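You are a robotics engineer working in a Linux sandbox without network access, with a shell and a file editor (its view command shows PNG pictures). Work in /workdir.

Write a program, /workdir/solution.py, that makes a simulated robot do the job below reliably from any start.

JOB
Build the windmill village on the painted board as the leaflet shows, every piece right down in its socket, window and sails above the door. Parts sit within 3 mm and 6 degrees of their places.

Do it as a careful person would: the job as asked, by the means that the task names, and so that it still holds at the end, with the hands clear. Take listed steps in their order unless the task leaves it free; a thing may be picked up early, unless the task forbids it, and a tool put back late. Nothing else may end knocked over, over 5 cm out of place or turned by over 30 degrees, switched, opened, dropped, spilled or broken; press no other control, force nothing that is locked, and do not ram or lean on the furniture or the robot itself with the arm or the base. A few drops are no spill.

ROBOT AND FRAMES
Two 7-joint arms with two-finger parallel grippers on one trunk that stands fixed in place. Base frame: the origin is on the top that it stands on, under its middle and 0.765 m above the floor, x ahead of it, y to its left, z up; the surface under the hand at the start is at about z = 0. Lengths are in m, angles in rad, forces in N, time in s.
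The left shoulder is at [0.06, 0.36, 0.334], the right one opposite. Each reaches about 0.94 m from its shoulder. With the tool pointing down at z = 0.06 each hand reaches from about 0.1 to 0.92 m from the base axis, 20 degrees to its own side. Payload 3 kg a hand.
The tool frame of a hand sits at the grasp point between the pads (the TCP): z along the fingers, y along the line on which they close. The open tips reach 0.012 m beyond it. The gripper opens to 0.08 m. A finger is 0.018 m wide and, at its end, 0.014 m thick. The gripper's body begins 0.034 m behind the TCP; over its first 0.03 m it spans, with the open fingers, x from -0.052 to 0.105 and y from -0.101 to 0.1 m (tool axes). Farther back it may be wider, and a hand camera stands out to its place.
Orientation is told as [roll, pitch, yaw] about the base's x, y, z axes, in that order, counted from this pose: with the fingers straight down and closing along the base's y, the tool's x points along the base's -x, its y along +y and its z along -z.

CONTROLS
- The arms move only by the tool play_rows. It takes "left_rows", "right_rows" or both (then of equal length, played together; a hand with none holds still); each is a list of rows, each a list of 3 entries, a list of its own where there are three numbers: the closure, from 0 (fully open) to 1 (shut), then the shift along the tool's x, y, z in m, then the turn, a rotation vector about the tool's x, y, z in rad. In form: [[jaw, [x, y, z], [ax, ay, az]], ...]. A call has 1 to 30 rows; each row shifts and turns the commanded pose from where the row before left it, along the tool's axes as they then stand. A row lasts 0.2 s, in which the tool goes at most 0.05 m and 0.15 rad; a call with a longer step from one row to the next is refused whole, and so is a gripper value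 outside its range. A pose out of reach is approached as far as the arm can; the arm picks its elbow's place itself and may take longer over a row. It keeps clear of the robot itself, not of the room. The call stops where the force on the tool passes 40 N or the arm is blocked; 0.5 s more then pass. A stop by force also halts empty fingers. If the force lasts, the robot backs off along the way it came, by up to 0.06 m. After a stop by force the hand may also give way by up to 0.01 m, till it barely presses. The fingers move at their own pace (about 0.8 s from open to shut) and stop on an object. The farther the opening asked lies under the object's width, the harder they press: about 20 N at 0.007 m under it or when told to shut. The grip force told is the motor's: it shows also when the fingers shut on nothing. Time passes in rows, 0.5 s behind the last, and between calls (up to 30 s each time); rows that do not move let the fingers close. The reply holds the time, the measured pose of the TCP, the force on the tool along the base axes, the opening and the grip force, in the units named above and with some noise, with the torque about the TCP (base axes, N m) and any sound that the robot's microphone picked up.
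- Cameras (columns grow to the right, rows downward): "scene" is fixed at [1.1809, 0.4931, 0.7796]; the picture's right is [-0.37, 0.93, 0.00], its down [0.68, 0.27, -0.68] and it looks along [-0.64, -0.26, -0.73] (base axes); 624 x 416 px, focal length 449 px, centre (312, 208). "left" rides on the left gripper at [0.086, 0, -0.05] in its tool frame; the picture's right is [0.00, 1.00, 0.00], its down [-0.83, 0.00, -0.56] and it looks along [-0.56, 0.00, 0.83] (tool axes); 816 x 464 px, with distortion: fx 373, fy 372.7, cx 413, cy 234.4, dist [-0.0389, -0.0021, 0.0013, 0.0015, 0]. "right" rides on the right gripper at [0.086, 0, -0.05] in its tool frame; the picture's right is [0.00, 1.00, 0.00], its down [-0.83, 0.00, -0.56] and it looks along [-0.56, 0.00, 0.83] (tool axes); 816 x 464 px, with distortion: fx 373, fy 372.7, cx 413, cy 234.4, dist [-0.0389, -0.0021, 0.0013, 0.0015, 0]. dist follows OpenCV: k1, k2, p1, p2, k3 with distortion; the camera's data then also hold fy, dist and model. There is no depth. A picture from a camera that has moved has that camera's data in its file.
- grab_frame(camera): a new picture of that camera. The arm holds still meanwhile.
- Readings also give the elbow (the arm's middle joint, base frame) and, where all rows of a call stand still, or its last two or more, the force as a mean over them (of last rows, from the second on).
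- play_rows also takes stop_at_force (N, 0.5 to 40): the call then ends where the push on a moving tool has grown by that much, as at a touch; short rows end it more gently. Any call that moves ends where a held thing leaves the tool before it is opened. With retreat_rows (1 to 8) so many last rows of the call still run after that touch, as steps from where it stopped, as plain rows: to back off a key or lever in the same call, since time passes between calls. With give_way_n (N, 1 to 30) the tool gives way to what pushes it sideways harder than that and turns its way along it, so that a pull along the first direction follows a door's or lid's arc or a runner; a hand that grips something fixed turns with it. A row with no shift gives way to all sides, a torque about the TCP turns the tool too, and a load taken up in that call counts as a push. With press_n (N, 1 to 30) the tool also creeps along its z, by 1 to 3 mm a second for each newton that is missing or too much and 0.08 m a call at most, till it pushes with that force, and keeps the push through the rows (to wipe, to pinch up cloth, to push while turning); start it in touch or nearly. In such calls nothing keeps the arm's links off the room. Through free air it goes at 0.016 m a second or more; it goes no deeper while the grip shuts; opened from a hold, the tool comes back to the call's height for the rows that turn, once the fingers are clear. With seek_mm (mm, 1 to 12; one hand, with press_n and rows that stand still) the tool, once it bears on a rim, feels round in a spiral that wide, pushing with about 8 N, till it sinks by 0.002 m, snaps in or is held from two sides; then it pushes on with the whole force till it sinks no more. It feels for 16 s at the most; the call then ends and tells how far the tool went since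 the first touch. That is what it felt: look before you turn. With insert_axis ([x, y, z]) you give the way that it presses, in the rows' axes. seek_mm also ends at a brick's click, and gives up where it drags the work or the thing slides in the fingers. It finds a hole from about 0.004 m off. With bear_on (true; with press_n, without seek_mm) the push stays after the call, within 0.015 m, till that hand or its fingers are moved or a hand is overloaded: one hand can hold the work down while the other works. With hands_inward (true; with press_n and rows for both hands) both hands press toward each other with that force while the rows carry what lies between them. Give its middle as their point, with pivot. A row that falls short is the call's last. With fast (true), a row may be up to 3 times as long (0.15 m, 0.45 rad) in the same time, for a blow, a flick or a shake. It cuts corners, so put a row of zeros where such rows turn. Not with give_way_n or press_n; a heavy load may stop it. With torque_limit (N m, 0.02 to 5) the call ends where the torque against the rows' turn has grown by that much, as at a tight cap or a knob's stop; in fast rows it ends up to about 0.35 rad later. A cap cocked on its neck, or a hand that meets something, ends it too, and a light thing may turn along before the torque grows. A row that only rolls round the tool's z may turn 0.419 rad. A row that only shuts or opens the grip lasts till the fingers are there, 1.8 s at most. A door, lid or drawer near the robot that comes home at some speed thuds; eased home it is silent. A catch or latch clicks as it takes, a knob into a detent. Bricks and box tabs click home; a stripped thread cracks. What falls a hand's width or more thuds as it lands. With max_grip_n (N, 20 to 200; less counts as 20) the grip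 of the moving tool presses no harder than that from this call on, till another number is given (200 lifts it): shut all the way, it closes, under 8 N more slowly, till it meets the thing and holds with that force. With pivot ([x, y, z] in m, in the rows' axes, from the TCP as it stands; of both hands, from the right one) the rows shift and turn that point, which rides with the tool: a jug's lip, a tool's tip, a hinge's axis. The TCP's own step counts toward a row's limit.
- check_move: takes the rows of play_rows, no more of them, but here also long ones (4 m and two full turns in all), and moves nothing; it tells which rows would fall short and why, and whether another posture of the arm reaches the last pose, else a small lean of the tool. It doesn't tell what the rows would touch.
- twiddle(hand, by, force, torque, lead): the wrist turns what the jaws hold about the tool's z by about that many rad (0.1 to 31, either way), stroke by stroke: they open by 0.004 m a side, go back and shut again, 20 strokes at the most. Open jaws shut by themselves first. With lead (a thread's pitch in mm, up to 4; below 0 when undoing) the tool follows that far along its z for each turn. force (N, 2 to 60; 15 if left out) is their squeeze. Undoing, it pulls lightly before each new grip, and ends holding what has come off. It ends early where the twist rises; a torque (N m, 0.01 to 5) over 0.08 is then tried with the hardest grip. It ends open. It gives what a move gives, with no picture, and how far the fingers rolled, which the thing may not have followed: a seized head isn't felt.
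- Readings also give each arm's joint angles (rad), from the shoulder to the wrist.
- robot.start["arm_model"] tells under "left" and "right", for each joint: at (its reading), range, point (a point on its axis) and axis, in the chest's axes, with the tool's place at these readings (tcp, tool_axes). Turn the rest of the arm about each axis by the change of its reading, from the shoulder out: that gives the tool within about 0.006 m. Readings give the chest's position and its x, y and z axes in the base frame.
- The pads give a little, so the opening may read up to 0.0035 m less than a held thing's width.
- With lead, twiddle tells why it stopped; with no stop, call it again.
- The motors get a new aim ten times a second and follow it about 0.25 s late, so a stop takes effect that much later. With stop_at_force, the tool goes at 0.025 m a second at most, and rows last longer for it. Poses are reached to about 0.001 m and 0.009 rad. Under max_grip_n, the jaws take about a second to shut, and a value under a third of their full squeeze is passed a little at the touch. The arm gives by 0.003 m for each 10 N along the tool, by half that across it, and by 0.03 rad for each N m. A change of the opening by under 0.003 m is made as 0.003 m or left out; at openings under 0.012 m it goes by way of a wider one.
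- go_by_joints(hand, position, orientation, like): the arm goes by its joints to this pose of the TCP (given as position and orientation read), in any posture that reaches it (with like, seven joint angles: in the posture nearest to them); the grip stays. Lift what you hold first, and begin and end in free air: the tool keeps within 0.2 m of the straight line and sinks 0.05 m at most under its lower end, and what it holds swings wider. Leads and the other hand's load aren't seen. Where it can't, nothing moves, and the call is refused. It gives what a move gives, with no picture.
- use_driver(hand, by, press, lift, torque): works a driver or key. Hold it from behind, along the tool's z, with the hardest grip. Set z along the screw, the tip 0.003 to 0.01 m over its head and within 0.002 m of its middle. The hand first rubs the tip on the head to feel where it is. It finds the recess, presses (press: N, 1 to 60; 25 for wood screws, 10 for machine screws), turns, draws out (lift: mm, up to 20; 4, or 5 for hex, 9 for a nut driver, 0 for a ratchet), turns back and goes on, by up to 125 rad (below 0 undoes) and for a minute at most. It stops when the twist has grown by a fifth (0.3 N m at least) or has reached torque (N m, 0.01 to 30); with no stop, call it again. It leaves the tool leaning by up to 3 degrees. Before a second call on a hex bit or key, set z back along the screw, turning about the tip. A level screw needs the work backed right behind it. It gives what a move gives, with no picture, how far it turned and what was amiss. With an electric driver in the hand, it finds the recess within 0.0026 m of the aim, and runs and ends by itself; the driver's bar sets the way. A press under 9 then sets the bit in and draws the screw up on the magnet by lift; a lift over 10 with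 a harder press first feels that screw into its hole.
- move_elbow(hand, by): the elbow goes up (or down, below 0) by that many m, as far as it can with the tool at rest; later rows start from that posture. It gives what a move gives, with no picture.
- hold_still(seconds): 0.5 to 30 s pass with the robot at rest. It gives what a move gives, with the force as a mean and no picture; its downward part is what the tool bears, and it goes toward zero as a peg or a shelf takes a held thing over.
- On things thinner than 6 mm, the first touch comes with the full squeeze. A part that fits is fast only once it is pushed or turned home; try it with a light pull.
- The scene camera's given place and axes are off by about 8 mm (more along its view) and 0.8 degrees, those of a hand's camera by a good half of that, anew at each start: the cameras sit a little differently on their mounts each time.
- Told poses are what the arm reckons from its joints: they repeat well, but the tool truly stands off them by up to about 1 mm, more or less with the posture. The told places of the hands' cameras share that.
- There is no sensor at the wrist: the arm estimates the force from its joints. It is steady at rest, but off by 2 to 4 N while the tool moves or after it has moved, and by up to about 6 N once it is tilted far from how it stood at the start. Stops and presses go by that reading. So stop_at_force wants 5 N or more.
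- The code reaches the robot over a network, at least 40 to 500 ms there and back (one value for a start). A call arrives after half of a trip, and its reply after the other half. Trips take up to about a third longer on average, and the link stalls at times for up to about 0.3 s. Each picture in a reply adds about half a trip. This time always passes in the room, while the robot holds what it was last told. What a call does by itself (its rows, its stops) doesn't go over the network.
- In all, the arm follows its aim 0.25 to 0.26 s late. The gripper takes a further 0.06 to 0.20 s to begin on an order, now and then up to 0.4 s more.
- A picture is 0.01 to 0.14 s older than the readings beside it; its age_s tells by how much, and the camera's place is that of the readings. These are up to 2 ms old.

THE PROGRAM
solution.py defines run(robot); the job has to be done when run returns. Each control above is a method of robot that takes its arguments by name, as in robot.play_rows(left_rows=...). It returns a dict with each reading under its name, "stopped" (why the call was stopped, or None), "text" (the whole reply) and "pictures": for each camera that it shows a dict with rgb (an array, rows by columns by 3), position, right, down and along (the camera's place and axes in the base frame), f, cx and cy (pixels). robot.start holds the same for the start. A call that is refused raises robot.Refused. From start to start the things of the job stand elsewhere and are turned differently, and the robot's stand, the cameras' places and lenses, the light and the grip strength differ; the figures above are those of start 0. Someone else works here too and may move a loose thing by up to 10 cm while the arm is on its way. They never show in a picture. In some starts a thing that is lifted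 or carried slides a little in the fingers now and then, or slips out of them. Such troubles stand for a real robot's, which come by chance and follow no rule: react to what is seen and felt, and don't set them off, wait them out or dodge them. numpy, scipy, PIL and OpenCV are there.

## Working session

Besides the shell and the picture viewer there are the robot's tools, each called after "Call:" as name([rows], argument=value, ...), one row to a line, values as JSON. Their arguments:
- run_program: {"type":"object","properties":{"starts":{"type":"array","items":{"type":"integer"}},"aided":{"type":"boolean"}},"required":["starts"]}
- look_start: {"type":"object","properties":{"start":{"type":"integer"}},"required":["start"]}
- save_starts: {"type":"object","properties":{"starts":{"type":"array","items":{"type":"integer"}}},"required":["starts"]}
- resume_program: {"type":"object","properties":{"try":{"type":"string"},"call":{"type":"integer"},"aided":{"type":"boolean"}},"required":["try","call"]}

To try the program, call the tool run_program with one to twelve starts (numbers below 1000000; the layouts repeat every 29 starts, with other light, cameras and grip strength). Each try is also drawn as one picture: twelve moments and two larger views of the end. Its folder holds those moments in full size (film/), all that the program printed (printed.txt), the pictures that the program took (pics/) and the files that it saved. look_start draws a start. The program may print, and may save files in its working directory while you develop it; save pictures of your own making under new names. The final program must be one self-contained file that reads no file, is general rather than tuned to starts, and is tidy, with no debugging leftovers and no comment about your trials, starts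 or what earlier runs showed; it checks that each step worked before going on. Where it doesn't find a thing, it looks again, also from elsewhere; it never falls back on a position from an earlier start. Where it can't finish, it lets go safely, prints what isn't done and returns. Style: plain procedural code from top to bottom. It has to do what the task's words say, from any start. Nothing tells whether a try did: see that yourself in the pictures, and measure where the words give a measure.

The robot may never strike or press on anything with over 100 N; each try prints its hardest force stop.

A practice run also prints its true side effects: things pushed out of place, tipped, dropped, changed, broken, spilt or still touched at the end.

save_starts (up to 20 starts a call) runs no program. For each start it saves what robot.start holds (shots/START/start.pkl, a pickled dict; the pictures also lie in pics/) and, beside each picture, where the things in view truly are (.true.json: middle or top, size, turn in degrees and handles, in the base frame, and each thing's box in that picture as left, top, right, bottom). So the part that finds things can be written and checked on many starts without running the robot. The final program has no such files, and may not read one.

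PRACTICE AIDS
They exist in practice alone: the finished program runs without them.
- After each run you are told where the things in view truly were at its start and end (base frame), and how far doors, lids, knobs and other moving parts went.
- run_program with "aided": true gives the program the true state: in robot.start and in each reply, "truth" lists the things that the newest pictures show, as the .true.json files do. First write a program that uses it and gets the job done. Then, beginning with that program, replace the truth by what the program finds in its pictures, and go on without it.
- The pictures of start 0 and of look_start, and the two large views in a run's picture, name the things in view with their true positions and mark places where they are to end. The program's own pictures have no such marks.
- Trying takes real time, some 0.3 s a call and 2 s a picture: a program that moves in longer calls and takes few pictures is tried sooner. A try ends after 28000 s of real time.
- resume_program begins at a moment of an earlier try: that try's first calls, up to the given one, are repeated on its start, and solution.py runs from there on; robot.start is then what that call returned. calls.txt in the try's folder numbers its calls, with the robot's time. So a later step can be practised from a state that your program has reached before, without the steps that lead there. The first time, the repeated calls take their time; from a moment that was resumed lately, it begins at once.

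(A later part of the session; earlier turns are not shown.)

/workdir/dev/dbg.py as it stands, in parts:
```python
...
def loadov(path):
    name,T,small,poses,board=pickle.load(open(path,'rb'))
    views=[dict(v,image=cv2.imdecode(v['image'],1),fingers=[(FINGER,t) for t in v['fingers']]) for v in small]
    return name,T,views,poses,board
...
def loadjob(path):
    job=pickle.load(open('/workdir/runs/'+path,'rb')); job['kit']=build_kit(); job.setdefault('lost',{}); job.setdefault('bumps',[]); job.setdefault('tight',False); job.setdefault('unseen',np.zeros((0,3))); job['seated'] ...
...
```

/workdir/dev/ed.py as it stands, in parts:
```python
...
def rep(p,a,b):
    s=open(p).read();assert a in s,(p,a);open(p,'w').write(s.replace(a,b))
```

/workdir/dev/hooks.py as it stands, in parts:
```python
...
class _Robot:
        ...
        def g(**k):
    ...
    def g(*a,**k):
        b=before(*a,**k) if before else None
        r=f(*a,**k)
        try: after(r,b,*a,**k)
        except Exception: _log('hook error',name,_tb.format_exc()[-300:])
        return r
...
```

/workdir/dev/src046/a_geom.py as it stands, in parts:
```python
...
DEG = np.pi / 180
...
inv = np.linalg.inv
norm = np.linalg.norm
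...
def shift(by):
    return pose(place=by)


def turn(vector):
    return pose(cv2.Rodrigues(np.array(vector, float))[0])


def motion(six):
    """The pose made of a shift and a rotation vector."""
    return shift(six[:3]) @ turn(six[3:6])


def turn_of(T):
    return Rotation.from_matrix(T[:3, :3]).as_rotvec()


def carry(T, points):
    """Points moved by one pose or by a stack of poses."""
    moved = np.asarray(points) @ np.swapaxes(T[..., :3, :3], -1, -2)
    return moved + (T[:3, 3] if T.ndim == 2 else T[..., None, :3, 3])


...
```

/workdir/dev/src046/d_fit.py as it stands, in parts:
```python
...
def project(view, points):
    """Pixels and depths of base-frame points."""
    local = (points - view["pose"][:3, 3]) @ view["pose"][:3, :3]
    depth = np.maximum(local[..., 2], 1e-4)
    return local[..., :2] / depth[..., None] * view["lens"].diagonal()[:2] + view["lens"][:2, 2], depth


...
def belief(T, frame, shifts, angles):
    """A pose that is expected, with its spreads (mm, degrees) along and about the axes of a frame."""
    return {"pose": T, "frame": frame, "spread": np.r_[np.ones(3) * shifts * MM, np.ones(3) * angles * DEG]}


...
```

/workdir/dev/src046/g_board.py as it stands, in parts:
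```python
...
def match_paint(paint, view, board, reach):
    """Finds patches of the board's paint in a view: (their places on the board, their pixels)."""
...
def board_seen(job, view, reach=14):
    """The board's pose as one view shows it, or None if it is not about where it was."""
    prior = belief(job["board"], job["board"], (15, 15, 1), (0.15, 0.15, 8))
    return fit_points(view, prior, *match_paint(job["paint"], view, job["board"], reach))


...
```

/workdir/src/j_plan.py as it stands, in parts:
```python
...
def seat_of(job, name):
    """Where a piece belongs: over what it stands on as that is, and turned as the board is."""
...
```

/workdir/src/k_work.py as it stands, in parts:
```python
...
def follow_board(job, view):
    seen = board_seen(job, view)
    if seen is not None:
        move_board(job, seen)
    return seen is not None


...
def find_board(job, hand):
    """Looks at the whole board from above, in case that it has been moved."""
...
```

```bash
cd /workdir; for r in runs/047*; do echo "--- $r"; awk '/== short cypress/{f=1} /== olive/{if(f)exit} f' $r/log.txt | grep -E 'plan|PLAN|FAILED|STOP|touch|held|SOUND|recog|SHORT' | sed 's/^ *[0-9]* //; s/  */ /g' | cut -c1-110; done
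```

```text
--- runs/047_start444
c437 plan l rest [570.2 419.5] t98 w 8 at [ 8.1 -2.2 2.9] tilts 9 0
c465 plan l short cypress w 26 at [ 5.8 -1.6 46. ] tilts 50 45
c492 touch [-0.1 0.4 -0.5]
--- runs/047_start446
c451 plan l rest [512.4 361.7] t90 w 8 at [ 5.6 -1.5 5.6] tilts 21 15
c480 plan l short cypress w 25 at [ 7.6 -2. 53.3] tilts 27 68
c508 touch [-0.6 0. 0.3]
--- runs/047_start448
c470 plan l rest [550.9 382.4] t98 w 22 at [ 7.1 -1.9 63.7] tilts 25 22
c493 touch [486.7 381.4 18.2]
c501 plan l olive tree w 25 at [ 7.9 -2.1 52.2] tilts 20 75
c544 INSERT FAILED
c558 plan l olive tree w 25 at [ 7.6 -2. 53.3] tilts 28 68
c584 touch [452.5 139. 73. ]
c596 touch [452.9 139.8 64.5]
c621 plan l short cypress w 25 at [-0.6 2.2 55.5] tilts 23 23
c661 held False 0.55 0.55 d 0.1 -0.1 0.1 0.1 0.3 0.0 w 23.3
c662 INSERT FAILED
c681 plan l short cypress w 26 at [-1.6 5.8 46. ] tilts 50 47
c706 INSERT FAILED
c721 plan l olive tree w 25 at [-2. 7.6 53.3] tilts 28 68
c742 held True skin d 3.0 0.0 -1.9 1.0 0.9 0.2 w 24.4
c757 touch [452.2 140.2 63.8]
c780 held True skin d 1.0 0.3 0.4 -2.4 2.7 1.6 w 24.2
c791 plan l short cypress w 25 at [-0.4 1.4 52.6] tilts 30 30
c831 touch [-0.3 0.1 0.3]
--- runs/047_start461
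c530 plan l short cypress w 26 at [ 7.1 -1.9 32.2] tilts 35 60
c571 touch [-0.3 0.1 0.2]
--- runs/047_start463
c447 plan l rest [585.7 414.2] t98 w 8 at [ 8.1 -2.2 2.9] tilts 4 0
c475 plan l short cypress w 25 at [ 6.5 -1.7 55.2] tilts 43 53
c501 touch [ 0.1 -0.1 -0.1]
c517 plan l short cypress STANDUP w 26 at [ 6.5 -1.7 33.2] tilts 44 52
--- runs/047_start477
c471 plan l rest [545.6 403.9] t90 w 22 at [ 5. -1.3 65. ] tilts 26 30
c483 held True 0.50 0.63 d 0.7 0.2 4.6 -4.0 35.6 -7.7 w 19.5
c484 LAY FAILED
c489 held True 0.58 0.63 d -0.4 0.2 -2.0 -1.3 -3.1 -0.6 w 15.2
c502 plan l rest [487.7 346.1] t98 w 26 at [ 8.1 -2.2 38.9] tilts 8 0
c532 plan l olive tree w 25 at [ 7.6 -2. 53.3] tilts 28 68
c563 touch [452.9 140.7 63.7]
c579 plan l short cypress w 23 at [ 0. 0. 60.] tilts 15 15
c622 touch [-0.2 0. 0.7]
--- runs/047_start492
c563 plan l rest [528.2 418.8] t98 w 8 at [ 5.8 -1.6 4. ] tilts 5 8
c579 held True 0.66 0.73 d 0.7 -0.2 -0.5 0.4 -3.3 -0.5 w 6.7
c593 plan l short cypress w 25 at [ 6.5 -1.7 55.2] tilts 43 53
c630 touch [-0.3 0.5 0. ]
c665 plan l short cypress STANDUP w 26 at [ 6.5 -1.7 45.2] tilts 50 52
--- runs/047_start506
c506 plan l rest [530.5 346.6] t98 w 26 at [ 8.4 0. 38.9] tilts 11 0
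c522 held True skin d -0.5 1.9 0.4 3.1 -0.0 1.0 w 24.6
c539 plan l olive tree w 25 at [ 7.6 -2. 53.3] tilts 28 68
c572 held True skin d 1.1 -0.0 -0.5 3.3 1.1 0.1 w 24.4
c576 touch [452.4 140.9 64. ]
c578 held True skin d 0.4 -0.8 -0.1 0.5 1.8 1.6 w 24.4
c601 plan l short cypress w 25 at [ 1.4 -0.4 52.6] tilts 30 30
c637 touch [-0.8 0. 0.5]
```

```bash
cd /workdir && sed -n '/c470 /,/c831 /p' runs/047_start448/log.txt | sed 's/^ *[0-9]* //; s/  */ /g' | cut -c1-130; ls runs/047_start448/ov | grep jpg | awk -F_ '$1>=505 && $1<=710 && $3=="held"{printf "%s ", $1}'; cat dev/ov.py; sed -n '/^def follow_skin/,/^def /p' src/*.py
```

```text
c470 look l short cypress True 0.81 2 mid [844.3 203.5 20.7] tilt 95 
c470 plan l rest [550.9 382.4] t98 w 22 at [ 7.1 -1.9 63.7] tilts 25 22
c493 touch [486.7 381.4 18.2]
c501 look l short cypress True 0.84 2 mid [509.6 380.5 12.8] tilt 95 
c501 plan l olive tree w 25 at [ 7.9 -2.1 52.2] tilts 20 75
c522 board False 0.0 0.0 0.0 0.0 0.0 -0.0
c527 FIND BOARD True
c531 board False -0.0 0.0 0.0 -0.0 0.0 0.0
c535 FIND BOARD True
c539 board False 0.0 0.0 0.0 -0.0 -0.0 -0.0
c544 FIND BOARD True
c544 INSERT FAILED
c558 look l short cypress True 0.84 2 mid [508.9 384.4 12.9] tilt 95 
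c558 plan l olive tree w 25 at [ 7.6 -2. 53.3] tilts 28 68
c584 touch [452.5 139. 73. ]
c596 touch [452.9 139.8 64.5]
c621 look l short cypress True 0.83 2 mid [453.2 132.7 53.3] tilt 0 
c621 plan l short cypress w 25 at [-0.6 2.2 55.5] tilts 23 23
c648 board True -0.2 -0.2 -3.4 2.6 -0.2 -0.0
c651 board True -0.0 0.1 1.9 -1.5 0.1 0.0
c657 board True 0.0 -0.0 -4.0 2.8 -0.0 0.0
c661 board True -0.0 0.1 -4.2 2.6 -0.0 -0.0
c661 held False 0.55 0.55 d 0.1 -0.1 0.1 0.1 0.3 0.0 w 23.3
c662 INSERT FAILED
c681 look l short cypress True 0.85 3 mid [531.6 433. 12.5] tilt 95 
c681 plan l short cypress w 26 at [-1.6 5.8 46. ] tilts 50 47
c702 board False 0.0 -0.0 0.0 0.0 -0.0 -0.0
c706 board True -0.1 1.1 9.7 -6.4 0.3 0.0
c706 FIND BOARD True
c706 INSERT FAILED
c721 look l short cypress True 0.84 2 mid [509.9 383. 12.6] tilt 95 
c721 plan l olive tree w 25 at [-2. 7.6 53.3] tilts 28 68
c742 held True skin d 3.0 0.0 -1.9 1.0 0.9 0.2 w 24.4
c757 touch [452.2 140.2 63.8]
c780 held True skin d 1.0 0.3 0.4 -2.4 2.7 1.6 w 24.2
c791 look l short cypress True 0.83 2 mid [453. 132.6 53.2] tilt 0 
c791 plan l short cypress w 25 at [-0.4 1.4 52.6] tilts 30 30
c831 touch [-0.3 0.1 0.3]
0517 0522 0531 0539 0548 0570 0576 0580 0583 0586 0592 0595 0598 0604 0610 0637 0642 0648 0651 0657 0661 0668 0697 0702 0710 import sys,glob,cv2,os
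sys.path.insert(0,'/workdir/dev')
from off import sheet
run,pat=sys.argv[1],sys.argv[2]; lo,hi=(int(v) for v in sys.argv[3:5]) if len(sys.argv)>4 else (0,99999)
fs=[f for f in sorted(glob.glob(f'/workdir/runs/{run}/ov/*{pat}*.jpg')) if lo<=int(os.path.basename(f)[:4])<=hi]
n=int(sys.argv[5]) if len(sys.argv)>5 else 20
if len(fs)>n: fs=[fs[round(i*(len(fs)-1)/(n-1))] for i in range(n)]
sheet([cv2.imread(f) for f in fs],5)
def follow_skin(shape, T, before, view, prior):
    """The pose in a view of a piece that an earlier view shows at pose T, by the pattern on its skin; or None."""
    points, normals = carry(T, shape["points"]), shape["normals"] @ T[:3, :3].T
    chosen = np.flatnonzero((unit(before["pose"][:3, 3] - points) * normals).sum(1) > 0.1)
    chosen = chosen[in_sight(before, points[chosen], [(shape, T)])]
    pixels = project(before, points[chosen])[0]
    cells = np.rint(pixels).astype(int)
    region = np.zeros(before["image"].shape[:2], np.uint8)
    region[cells[:, 1], cells[:, 0]] = 1
    region = cv2.erode(cv2.dilate(region, np.ones((11, 11))), np.ones((27, 27)), borderValue=0)
    inner = np.flatnonzero(region[cells[:, 1], cells[:, 0]])
    old, new = (cv2.GaussianBlur(grey, (0, 0), 0.8) - cv2.GaussianBlur(grey, (0, 0), 3)
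                for grey in (tint(each["image"])[..., 2] for each in (before, view)))
    pairs = []
    for k in at_most(inner[thin_out(np.c_[pixels, np.zeros(len(pixels))][inner], 7)], 200):
        column, row = cells[k] - 7
        found = find_patch(new, old[row:row + 15, column:column + 15], (column, row), 35)
        if found is not None:
            pairs.append(np.r_[shape["points"][chosen[k]], pixels[k] + found])
    return fit_points(view, prior, *np.hsplit(np.reshape(pairs, (-1, 5)), [3]))


# ---------------------------------------------------------------- keeping clear of things

def crust(hulls, spacing):
```

```bash
cd /workdir && cut -c1-160 src/g_board.py | grep -v '^ *"[A-Za-z0-9+/=]\{60,\}' ; sed -n '/^def fit_points/,/^def /p;/^def find_patch/,/^def /p;/^def belief/,/^def /p' src/d_fit.py; cd dev; cat > t56.py <<'E'
from dbg import *
ims=[]
for c in (522,583,661,702):
    n,T,views,poses,board=loadov(glob.glob('/workdir/runs/047_start448/ov/%04d_held*.pkl'%c)[0]);ims.append(cv2.resize(np.ascontiguousarray(views[0]['image'][:,:,::-1]),(680,387),interpolation=cv2.INTER_AREA))
cv2.imwrite('/workdir/v/a.png',np.vstack([np.hstack(ims[:2]),np.hstack(ims[2:])]))
E
python3 t56.py
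```

```text
# ---------------------------------------------------------------- the board

# Places on it are in mm from the middle of its top, with the mill's door toward -y.
BOARD_HALF = np.array([125, 95])
BOARD_HEIGHT = 18.7 * MM
BOARD_POINTS = box(np.arange(-125, 126, 2.5), np.arange(-95, 96, 2.5), (0,)) * MM
BOARD_BULK = joined([solid(box((-125, 125), (-95, 95), (-18, -0.5)))])
PIXEL = 0.5 * MM


def polygon(x, y, apothem, sides):
    return lathe([(apothem / np.cos(np.pi / sides), 0)], sides, np.arange(sides) + 0.5)[:, :2] + (x, y)


def oblong(x, y, half_x, half_y):
    return np.array([(-1, -1), (1, -1), (1, 1), (-1, 1)]) * (half_x, half_y) + (x, y)


SOCKETS = [polygon(-45, 40, 29.6, 16), oblong(-45, 10, 9.6, 9.6), polygon(-83, -48, 16.6, 12),
           polygon(-103, 66, 4.3, 8), polygon(22, 68, 4.3, 8), polygon(95, 50, 4.3, 8),
           oblong(-108, -48, 3.5, 3.5), oblong(-58, -48, 3.5, 3.5),
           oblong(34, -45, 6.6, 12.6), oblong(82, -45, 6.6, 12.6),
           np.array([(-34.6, -60.6), (1.2, -60.6), (12.6, -54.4), (12.6, -45.6), (1.2, -39.4), (-34.6, -39.4)])]


def board_mask(outlines, pixel):
    """Outlines on the board, filled in on a picture of it from above."""
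    size = np.rint(2 * BOARD_HALF * MM / pixel).astype(int)
    canvas = np.zeros(size[::-1] * 5, np.uint8)
    for corners in outlines:
        fine = (corners * (1, -1) + BOARD_HALF) * MM / pixel * 5 - 0.5
        cv2.fillPoly(canvas, [np.rint(fine * 16).astype(np.int32)], 1, shift=4)
    return cv2.resize(canvas.astype(np.float32), tuple(size), interpolation=cv2.INTER_AREA)


def plane_to_image(view, plane):
    return view["lens"] @ (inv(view["pose"]) @ plane)[:3, [0, 1, 3]]


def chart_to_plane(half, pixel):
    return np.array([[pixel, 0, pixel / 2 - half[0]], [0, -pixel, half[1] - pixel / 2], [0, 0, 1]])


def from_above(view, plane, half, pixel):
    """The view redrawn as a plan of a plane."""
    size = tuple(np.rint(2 * np.asarray(half) / pixel).astype(int))
    return cv2.warpPerspective(view["image"], plane_to_image(view, plane) @ chart_to_plane(half, pixel), size,
                               flags=cv2.WARP_INVERSE_MAP | cv2.INTER_LINEAR)


def spot_board(view, around, radius):
    """Searches a view for the board's sockets, river and lavender: (pose, score)."""
    pixel = 2.5 * MM
    sketch = np.float32([165, 180, 100])
    for outlines, colour in ((SOCKETS, (60, 45, 40)), ([oblong(54, 0, 8, 95)], (120, 185, 225)),
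                             ([oblong(98, y, 23, 4) for y in (6, -6, -18, -70, -82)], (145, 120, 220))):
        share = board_mask(outlines, pixel)[..., None]
        sketch = sketch * (1 - share) + np.float32(colour) * share
    weights = np.float32([2, 2, 1])
    sketch = cv2.GaussianBlur(tint(sketch) * weights, (0, 0), 1)
    best = (None, -1)
    for yaw in range(0, 360, 4):
        plane = shift((*around[:2], BOARD_HEIGHT)) @ turn(Z * yaw * DEG)
        chart = cv2.GaussianBlur(tint(from_above(view, plane, (radius, radius), pixel)) * weights, (0, 0), 1)
        chart += np.indices(chart.shape).sum(0) % 2 * np.float32(0.05)
        _, score, _, corner = cv2.minMaxLoc(cv2.matchTemplate(chart, sketch, cv2.TM_CCOEFF_NORMED))
        if score > best[1]:
            middle = (np.array(corner) * pixel + BOARD_HALF * MM - radius) * (1, -1)
            best = (plane @ shift((*middle, 0)), score)
    return best


def board_chart(view, board, margin=0):
    chart = from_above(view, board, BOARD_HALF * MM + margin * PIXEL, PIXEL)
    return cv2.cvtColor(chart, cv2.COLOR_RGB2GRAY).astype(np.float32)


def match_paint(paint, view, board, reach):
    """Finds patches of the board's paint in a view: (their places on the board, their pixels)."""
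    chart = board_chart(view, board, reach)
    pairs = []
    for y, x in itertools.product(range(0, paint.shape[0] - 24, 19), range(0, paint.shape[1] - 24, 19)):
        patch = paint[y:y + 25, x:x + 25]
        found = find_patch(chart, patch, (x + reach, y + reach), reach) if patch.std() > 5 else None
        if found is not None:
            pairs.append([(x + 12, y + 12, 1), (x + 12 + found[0], y + 12 + found[1], 1)])
    pairs = np.reshape(pairs, (-1, 2, 3)) @ chart_to_plane(BOARD_HALF * MM, PIXEL).T * (1, 1, 0)
    return pairs[:, 0], project(view, carry(board, pairs[:, 1]))[0]


def board_seen(job, view, reach=14):
    """The board's pose as one view shows it, or None if it is not about where it was."""
    prior = belief(job["board"], job["board"], (15, 15, 1), (0.15, 0.15, 8))
    return fit_points(view, prior, *match_paint(job["paint"], view, job["board"], reach))


def solve_mount(views, board):
    """How the camera sits off its told place, from views of the board: (that offset, each view's pose, the board)."""
    paint = board_chart(views[0], board)
    matches = [match_paint(paint, view, board, 44) for view in views[1:]]
    firsts = [project(views[0], carry(board, places))[0] for places, _ in matches]

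    def cameras(x):
        return [dict(view, pose=view["pose"] @ motion(x[:6] * MM) @ motion(own * MM))
                for view, own in zip(views, np.pad(x[7:], (0, 7 + 6 * len(views) - len(x))).reshape(-1, 6))]

    def misses(x):
        first, *rest = cameras(x)
        eye = first["pose"][:3, 3]
        ways = [rays(first, pixels) for pixels in firsts]
        return np.vstack([project(view, eye + way / way[:, 2:] * (board[2, 3] + x[6] * MM - eye[2]))[0] - match[1]
                          for view, way, match in zip(rest, ways, matches)])

    if sum(len(places) > 40 for places, _ in matches) < 3:
        return None
    x = np.zeros(7)
    for scale in (8, 1):
        x = least_squares(lambda x: np.r_[misses(x).ravel(), 0.05 * x], x, loss="cauchy", f_scale=scale).x
    x = np.r_[x, np.zeros(6 * len(views))]
    stiffness = np.r_[[0.1] * 6, 2, [3.3, 3.3, 3.3, 0.7, 0.7, 0.7] * len(views)]
    for limit in (2.5, 0.7):
        good = norm(misses(x), axis=1) < limit
        x = least_squares(lambda x: np.r_[misses(x)[good].ravel() / 0.3, stiffness * x], x).x
    return (motion(x[:6] * MM), cameras(x), shift(Z * x[6] * MM) @ board) if good.sum() > 150 else None


def learn_board(job, views, board):
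    """Sets the board's pose from its sockets' outlines and keeps a plan of its paint."""
    mask = board_mask(SOCKETS, PIXEL)
    to_plane = chart_to_plane(BOARD_HALF * MM, PIXEL)
    for blur in (8, 2, 1):
        chart = np.median([c / np.median(c) for c in (board_chart(view, board) + 1 for view in views)], axis=0)
        dark = np.clip((0.75 - chart) / 0.3, 0, 1) * board_mask([oblong(-6, 5, 113, 82)], PIXEL)
        warp = cv2.findTransformECC(cv2.GaussianBlur(mask, (0, 0), blur), cv2.GaussianBlur(dark, (0, 0), blur),
                                    np.eye(2, 3, dtype=np.float32), cv2.MOTION_EUCLIDEAN, (3, 60, 1e-6))[1]
        flat = to_plane @ np.vstack([warp, Z]) @ inv(to_plane)
        board = board @ shift((*flat[:2, 2], 0)) @ turn(Z * np.arctan2(flat[1, 0], flat[0, 0]))
    job["board"] = board
    job["paint"] = 170 * np.median([c / np.median(c) for c in (board_chart(view, board) + 1 for view in views)], axis=0)


def calibrate(job, hand):
    """Looks at the board from several sides to learn how the hand's camera sits and how it tints colours."""
    room = surroundings(job)
    views = []
    for x, y, distance in ((0, 0, 0.25), (-0.07, -0.03, 0.2), (0.07, -0.03, 0.2), (0, 0, 0.34), (0, -0.07, 0.22),
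                           (-0.07, 0.04, 0.26), (0.07, 0.04, 0.26), (0, 0, 0.18)):
        target = carry(job["board"], (x, y, 0))
        cameras = camera_poses(target, bearings((55, 72, 90)), distance + np.array([0, 0.035, 0.07, 0.14]))
        far = 20 * (norm(cameras[:, :3, 3] - target, axis=1) - distance)
        costs = far + 8 * (1 + cameras[:, 2, 2])
        if views:
            traces = np.einsum("nij,kij->nk", cameras[:, :3, :3], np.array([view["pose"][:3, :3] for view in views]))
            costs = far - 4 * np.minimum(1.2, np.arccos(np.clip((traces.max(1) - 1) / 2, -1, 1)))
        if bring_camera(job, hand, cameras, costs, room):
            views.append(snap(job, hand))
    if len(views) < 5:
        return False
    board, score = spot_board(views[0], job["board"][:3, 3], 0.27)
    solved = solve_mount(views, board) if score > 0.3 else None
    if solved is None:
        return False
    job["mount"][hand], views, board = solved
    if "paint" not in job:
        learn_board(job, views, spot_board(views[0], board[:3, 3], 0.18)[0] @ shift(Z * (board[2, 3] - BOARD_HEIGHT)))
    lawn = np.median([from_above(view, board, BOARD_HALF * MM, 2 * MM) for view in views], axis=(0, 1, 2))
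    job["gain"][hand] = np.float32((178, 190, 118) / lawn)
    return True


def make_ready(job, hand):
    """Gives this hand its turn; False if its camera can't be calibrated."""
    take_turn(job, hand)
    return hand in job["mount"] or calibrate(job, hand) or calibrate(job, hand)


def belief(T, frame, shifts, angles):
    """A pose that is expected, with its spreads (mm, degrees) along and about the axes of a frame."""
    return {"pose": T, "frame": frame, "spread": np.r_[np.ones(3) * shifts * MM, np.ones(3) * angles * DEG]}


def loose_belief(shape, T, shifts=5, angles=10):
def find_patch(image, patch, corner, reach):
    """How far from its expected corner (column, row) an image shows a patch, or None."""
    low = np.maximum(0, np.subtract(corner, reach))
    high = np.add(corner, reach + len(patch))
    scores = cv2.matchTemplate(image[low[1]:high[1], low[0]:high[0]], patch, cv2.TM_CCOEFF_NORMED)
    _, top, _, (a, b) = cv2.minMaxLoc(scores)
    if not (0.7 < top < 1.001 and 0 < a < scores.shape[1] - 1 and 0 < b < scores.shape[0] - 1):
        return None
    before, after = np.array([scores[b, a - 1], scores[b - 1, a]]), np.array([scores[b, a + 1], scores[b + 1, a]])
    return low + (a, b) - corner + (after - before) / (2 * (2 * top - after - before) + 1e-9)


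def fit_points(view, prior, places, pixels):
def fit_points(view, prior, places, pixels):
    """The pose that brings places on a thing to these pixels, or None if too few of them agree."""
    def moved(x):
        return prior["frame"] @ motion(x * prior["spread"]) @ inv(prior["frame"]) @ prior["pose"]

    def misses(x):
        return project(view, carry(moved(x), places))[0] - pixels

    if len(places) < 14:
        return None
    x = np.zeros(6)
    for scale in (8, 2, 0.5):
        x = least_squares(lambda x: np.r_[misses(x).ravel(), 0.3 * x], x, loss="cauchy", f_scale=scale).x
    return moved(x) if (norm(misses(x), axis=1) < 1.2).sum() >= max(14, 0.4 * len(places)) else None


def follow_skin(shape, T, before, view, prior):
```

View /workdir/v/a.png

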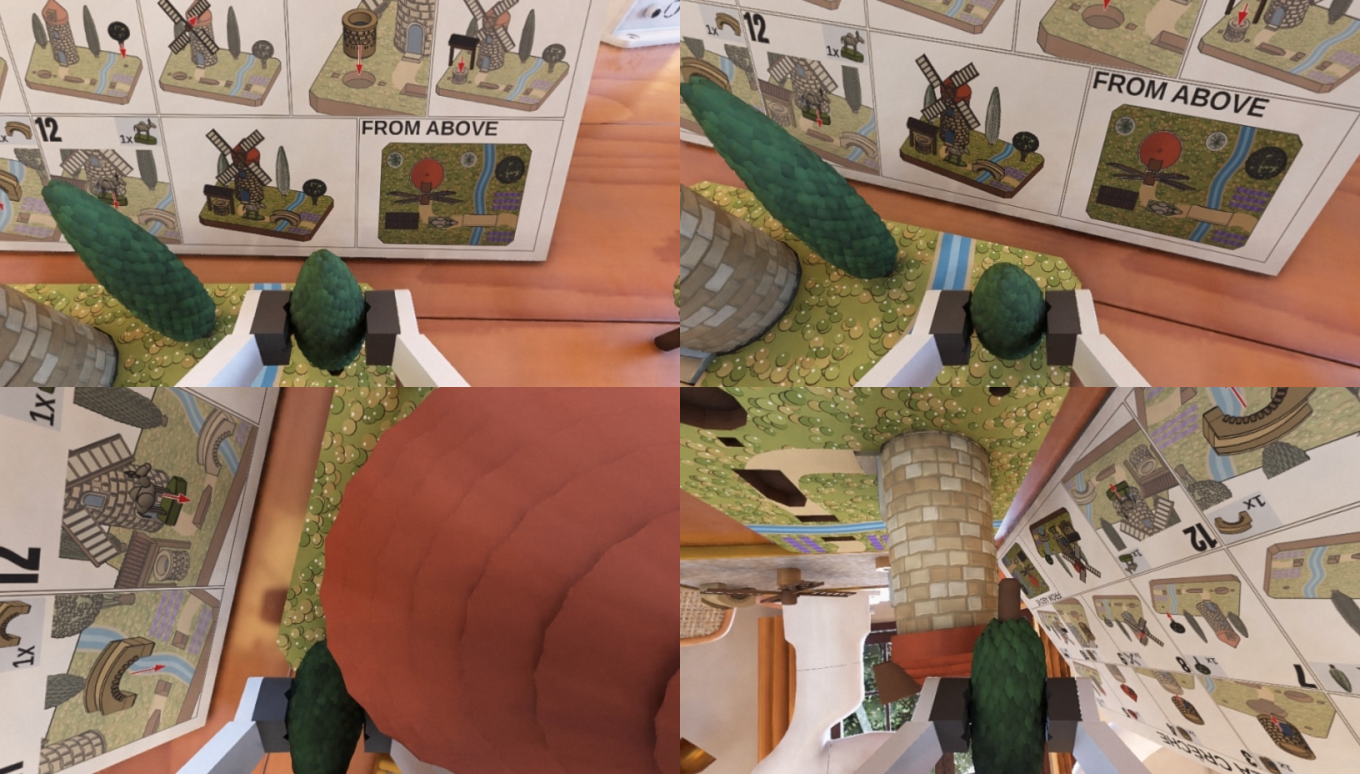

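```bash
cd /workdir && for r in runs/04[357]*; do awk -v r=$r '$3=="board"&&$4=="True"{if(($8)^2+($9)^2>0.5)n++} $3=="board"&&$4=="False"{f++} /FIND BOARD/{b++} END{if(n+f+b)printf "%s tilt:%d miss:%d find:%d | ", substr(r,6),n,f,b}' $r/log.txt; done; echo; cd dev; cat > t57.py <<'E'
from dbg import *
import dbg
old=fit_points
def new(view, prior, places, pixels):
    def moved(x):
        return prior["frame"] @ motion(x * prior["spread"]) @ inv(prior["frame"]) @ prior["pose"]

    def misses(x):
        return project(view, carry(moved(x), places))[0] - pixels

    def damped(x, scale):
        off = misses(x).ravel() / scale
        return np.r_[scale * np.sign(off) * np.sqrt(np.log1p(off ** 2)), 0.3 * x]

    if len(places) < 14:
        return None
    x = np.zeros(6)
    for scale in (8, 2, 0.5):
        x = least_squares(damped, x, args=(scale,)).x
    return moved(x) if (norm(misses(x), axis=1) < 1.2).sum() >= max(14, 0.4 * len(places)) else None
six=lambda T: None if T is None else np.r_[T[:3,3]*1000,turn_of(T)/DEG].round(1)
run=sys.argv[1]
job=loadjob(run+'/'+os.path.basename(sorted(glob.glob(f'/workdir/runs/{run}/job*.pkl'))[-1]));B=job['board']
for f in sorted(glob.glob(f'/workdir/runs/{run}/ov/*_held*.pkl')):
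    c=int(os.path.basename(f)[:4])
    if not int(sys.argv[2])<=c<=int(sys.argv[3]): continue
    n,T,views,poses,board=loadov(f);v=views[0]
    m=match_paint(job['paint'],v,B,14);prior=belief(B,B,(15,15,1),(.15,.15,8))
    if len(m[0])<5: continue
    r=[g(v,prior,*m) for g in (old,new)]
    print(c,len(m[0]),*[six(None if x is None else inv(B)@x) for x in r])
E
python3 t57.py 047_start448 500 835
```

```text
043_start129 tilt:1 miss:0 find:0 | 045_start137 tilt:0 miss:2 find:0 | 045_start145 tilt:0 miss:1 find:0 | 047_start448 tilt:5 miss:4 find:4 | 047_start461 tilt:1 miss:0 find:0 | 
517 8 None None
522 17 None None
531 19 None None
539 17 None None
548 186 [-0.5  0.3  0.2  0.   0.   0. ] [-0.5  0.3  0.2  0.   0.   0. ]
570 29 [ 0.3  1.6 -0.1  0.   0.1 -0.6] [ 0.3  1.6 -0.1  0.   0.1 -0.6]
576 45 [ 0.2 -0.1 -0.2  0.1 -0.   0. ] [ 0.2 -0.1 -0.2  0.1 -0.   0. ]
580 62 [ 0.1 -0.1 -0.1  0.   0.   0. ] [ 0.1 -0.1 -0.1  0.   0.   0. ]
583 56 [ 0.2 -0.4 -0.3  0.1 -0.1  0. ] [ 0.2 -0.4 -0.3  0.1 -0.1  0. ]
586 55 [-0.  -0.  -0.3  0.1 -0.   0. ] [ 0.  -0.  -0.3  0.1 -0.   0. ]
592 59 [-0.1 -0.2 -0.4  0.1 -0.   0. ] [-0.1 -0.2 -0.4  0.1 -0.   0. ]
595 61 [-0.2 -0.2 -0.4  0.1 -0.   0. ] [-0.2 -0.2 -0.4  0.1 -0.   0. ]
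598 64 [-0.1 -0.3 -0.2  0.   0.   0. ] [-0.1 -0.3 -0.2  0.   0.   0. ]
604 61 [ 0.2 -0.3 -0.3  0.  -0.  -0. ] [ 0.2 -0.3 -0.3  0.  -0.  -0. ]
610 65 [ 0.1 -0.3 -0.2  0.  -0.   0.1] [ 0.1 -0.3 -0.2  0.  -0.   0.1]
637 189 [-0.1  0.1 -0.2  0.1 -0.   0. ] [-0.1  0.1 -0.2  0.1 -0.   0. ]
642 225 [ 0.3  0.2 -0.1 -0.   0.   0. ] [ 0.3  0.2 -0.1 -0.   0.   0. ]
648 45 [ 0.1 -0.  -1.1  0.8 -0.1  0. ] [ 0.1 -0.  -0.2  0.1  0.   0. ]
651 38 [ 0.1 -0.   0.4 -0.4  0.   0. ] [ 0.1 -0.  -0.1  0.  -0.   0. ]
657 39 [ 0.1 -0.1 -0.3  0.   0.   0. ] [ 0.1 -0.1 -0.3  0.   0.   0. ]
661 28 [ 0.5  0.1  1.9 -2.1  0.9  0.1] [ 0.2 -0.1 -0.1 -0.2  0.   0. ]
668 84 [-0.5 -0.3  0.   0.   0.   0. ] [-0.5 -0.3  0.   0.   0.   0. ]
702 220 [ 0.  -0.  -0.2 -0.   0.   0. ] [ 0.  -0.  -0.2 -0.   0.   0. ]
710 91 [-0.3  0.1 -0.3  0.   0.1  0.1] [-0.3  0.1 -0.3  0.   0.1  0.1]
736 25 None None
742 49 [-0.1 -0.  -0.2  0.1 -0.  -0. ] [-0.1 -0.  -0.2  0.1 -0.  -0. ]
746 58 [ 0.1 -0.  -0.2  0.   0.   0.1] [ 0.1 -0.  -0.2  0.   0.   0.1]
750 60 [-0.   0.1 -0.1  0.1 -0.   0. ] [-0.   0.1 -0.1  0.1 -0.   0. ]
753 64 [-0.  -0.2 -0.   0.  -0.   0. ] [-0.  -0.2 -0.   0.  -0.   0. ]
756 64 [-0.1 -0.1 -0.3  0.  -0.   0.1] [-0.1 -0.1 -0.3  0.  -0.   0.1]
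759 63 [-0.3 -0.1 -0.1  0.1 -0.   0. ] [-0.3 -0.1 -0.1  0.1 -0.   0. ]
765 62 [-0.2 -0.  -0.2  0.   0.1  0.1] [-0.2 -0.  -0.2  0.   0.1  0.1]
768 64 [-0.   0.1 -0.2  0.   0.   0. ] [-0.   0.1 -0.2  0.   0.   0. ]
774 68 [ 0.3 -0.1 -0.2  0.   0.   0. ] [ 0.3 -0.1 -0.2  0.   0.   0. ]
780 65 [ 0.2 -0.1 -0.3  0.   0.1  0. ] [ 0.2 -0.1 -0.3  0.   0.1  0. ]
808 155 [-0.1 -0.3 -0.2  0.   0.  -0. ] [-0.1 -0.3 -0.2  0.   0.  -0. ]
813 258 [ 0.2  0.2 -0.2 -0.  -0.  -0. ] [ 0.2  0.2 -0.2 -0.  -0.  -0. ]
818 218 [ 0.   0.2  0.   0.   0.  -0. ] [ 0.   0.2  0.   0.   0.  -0. ]
824 219 [ 0.1  0.  -0.1 -0.   0.   0. ] [ 0.1  0.  -0.1 -0.   0.   0. ]
830 217 [ 0.3  0.3 -0.1  0.  -0.  -0. ] [ 0.3  0.3 -0.1  0.  -0.  -0. ]
833 188 [-0.1  0.1 -0.  -0.   0.  -0. ] [-0.1  0.1 -0.  -0.   0.  -0. ]
```

```bash
cd /workdir && diff -r dev/src046 src | grep -c '^[<>]'; diff -rq dev/src046 src; sed -n '/^def fit_points/,/^def /p' src/d_fit.py; sed -n '/^def bring_to_socket/,/^def /p' src/k_work.py; ls runs | tail -3; tail -c 300 solution.py
```

```text
29
Files dev/src046/c_pieces.py and src/c_pieces.py differ
Files dev/src046/j_plan.py and src/j_plan.py differ
Files dev/src046/k_work.py and src/k_work.py differ
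def fit_points(view, prior, places, pixels):
    """The pose that brings places on a thing to these pixels, or None if too few of them agree."""
    def moved(x):
        return prior["frame"] @ motion(x * prior["spread"]) @ inv(prior["frame"]) @ prior["pose"]

    def misses(x):
        return project(view, carry(moved(x), places))[0] - pixels

    if len(places) < 14:
        return None
    x = np.zeros(6)
    for scale in (8, 2, 0.5):
        x = least_squares(lambda x: np.r_[misses(x).ravel(), 0.3 * x], x, loss="cauchy", f_scale=scale).x
    return moved(x) if (norm(misses(x), axis=1) < 1.2).sum() >= max(14, 0.4 * len(places)) else None


def follow_skin(shape, T, before, view, prior):
def bring_to_socket(job, plan):
    """Brings the held piece over its socket; False if it has slid so that the hand would not fit there."""
    held = job["held"]
    hand = held["hand"]
    for _ in range(3):
        seat = seat_of(job, plan["socket"]) @ plan["spin"]
        expected = seat @ inv(held["pose"])
        if not carry_over(job, seat, seat[:3, 2]):
            return False
        view = snap(job, hand)
        if not see_held(job, view) or not (follow_board(job, view) or find_board(job, hand)):
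            return False
        tool = seat_of(job, plan["socket"]) @ plan["spin"] @ inv(held["pose"])
        if norm((tool - expected)[:3, 3]) < 6 * MM and norm((view["tool"] - tool_pose(job, hand))[:3, 3]) < 2 * MM:
            points = np.vstack([HAND_FINE, both_fingers(FINGER_FINE, np.float64(held["width"] + LEAST_PLAY))])
            return above(surroundings(job)["fine"], 0, carry(tool, points)).min() > -2 * MM
    return False


def insert(job, plan):
047_start477
047_start492
047_start506
,2): _log('TOO MANY STOPS'); raise _Done()
_wrap('snap',lambda *a:0,_b); _wrap('travel',lambda *a:0,_b)


def _a(r,b,points): _log('tall',len(points),len(r)); np.save('tall.npy',points.astype(np.float32))
_wrap('of_large_bodies',_a)
if _OPT.get('exp'): exec(open('/workdir/dev/'+_OPT['exp']).read())
```

```bash
cd /workdir/dev && python3 lg.py 047 | cut -c1-170 | head -90
```

```text
# 047_start444  927 c523 en
   c430 short cypress: rest seat t
# 047_start446  913 c524 en
   c443 short cypress: rest seat t
# 047_start448 1387 c865 en
   c461 short cypress: rest t spare boardF FIND BOARD@527 boardF FIND BOARD@535 boardF FIND BOARD@544 INSERT FAILED@544 spare t*2 seat heldF@661 INSERT FAILED@662 seat bo
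# 047_start461 1090 c601 en
   c285 tower top: seat PICK FAILED@297 NOLOOK@309 scan3 seat t
# 047_start463 1481 c947 en
   c439 short cypress: rest seat t seat
   c761 stone bridge: seat REFUSED@783*2
# 047_start477 1221 c641 en
   c461 short cypress: rest LAY FAILED@484 rest spare t seat t
# 047_start492 1679 c1140 e
   c326 mill roof: NOLOOK@337 scan3 seat t
   c438 tall cypress: seat t*2 seat
   c555 short cypress: rest seat t seat
   c842 well roof: seat t seat
   c933 stone bridge: seat app(0,1) REFUSED@955*2
# 047_start506 1111 c652 en
   c79 tower foot: scan9 NOLOOK@249 scan3 seat t
   c497 short cypress: rest spare t seat t
```

```bash
cd /workdir/dev && python3 - <<'E'
from ed import *
rep('d_fit.py','''    if len(places) < 14:
        return None
    x = np.zeros(6)
    for scale in (8, 2, 0.5):
        x = least_squares(lambda x: np.r_[misses(x).ravel(), 0.3 * x], x, loss="cauchy", f_scale=scale).x
''','''    def errors(x, scale):
        off = misses(x).ravel() / scale
        return np.r_[scale * np.sign(off) * np.sqrt(np.log1p(off ** 2)), 0.3 * x]

    if len(places) < 14:
        return None
    x = np.zeros(6)
    for scale in (8, 2, 0.5):
        x = least_squares(errors, x, args=(scale,)).x
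''')
rep('k_work.py','''    for _ in range(3):
        seat = seat_of(job, plan["socket"]) @ plan["spin"]
        expected''','''    for again in (False, True, True):
        seat = seat_of(job, plan["socket"]) @ plan["spin"]
        expected''')
rep('k_work.py','(follow_board(job, view) or find_board(job, hand))','(follow_board(job, view) or again or find_board(job, hand))')
E
cat > t58.py <<'E'
# does the firm prior still follow a board that is several mm / degrees off?
from dbg import *
six=lambda T: None if T is None else np.r_[T[:3,3]*1000,turn_of(T)/DEG].round(1)
run='047_start463'
job=loadjob(run+'/'+os.path.basename(sorted(glob.glob(f'/workdir/runs/{run}/job*.pkl'))[-1]));B=job['board']
ok=n=0
for f in sorted(glob.glob(f'/workdir/runs/{run}/ov/*_held*.pkl'))[::4]:
    v=loadov(f)[2][0];a=board_seen(job,v)
    if a is None: continue
    for off,reach in ((shift((.004,-.003,0))@turn(Z*DEG),14),(shift((.008,.006,0))@turn(Z*3*DEG),30)):
        b=board_seen(dict(job,board=B@off),v,reach);n+=1
        if b is not None and norm((a-b)[:3,3])<.0005: ok+=1
        else: print(f[-28:],reach,six(None if b is None else inv(a)@b))
print(ok,n)
E
python3 t58.py; cd .. && ./build.sh "dict(limit=1500,quiet=2,total=4800,hard=2)"
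```

```text
20 20
```

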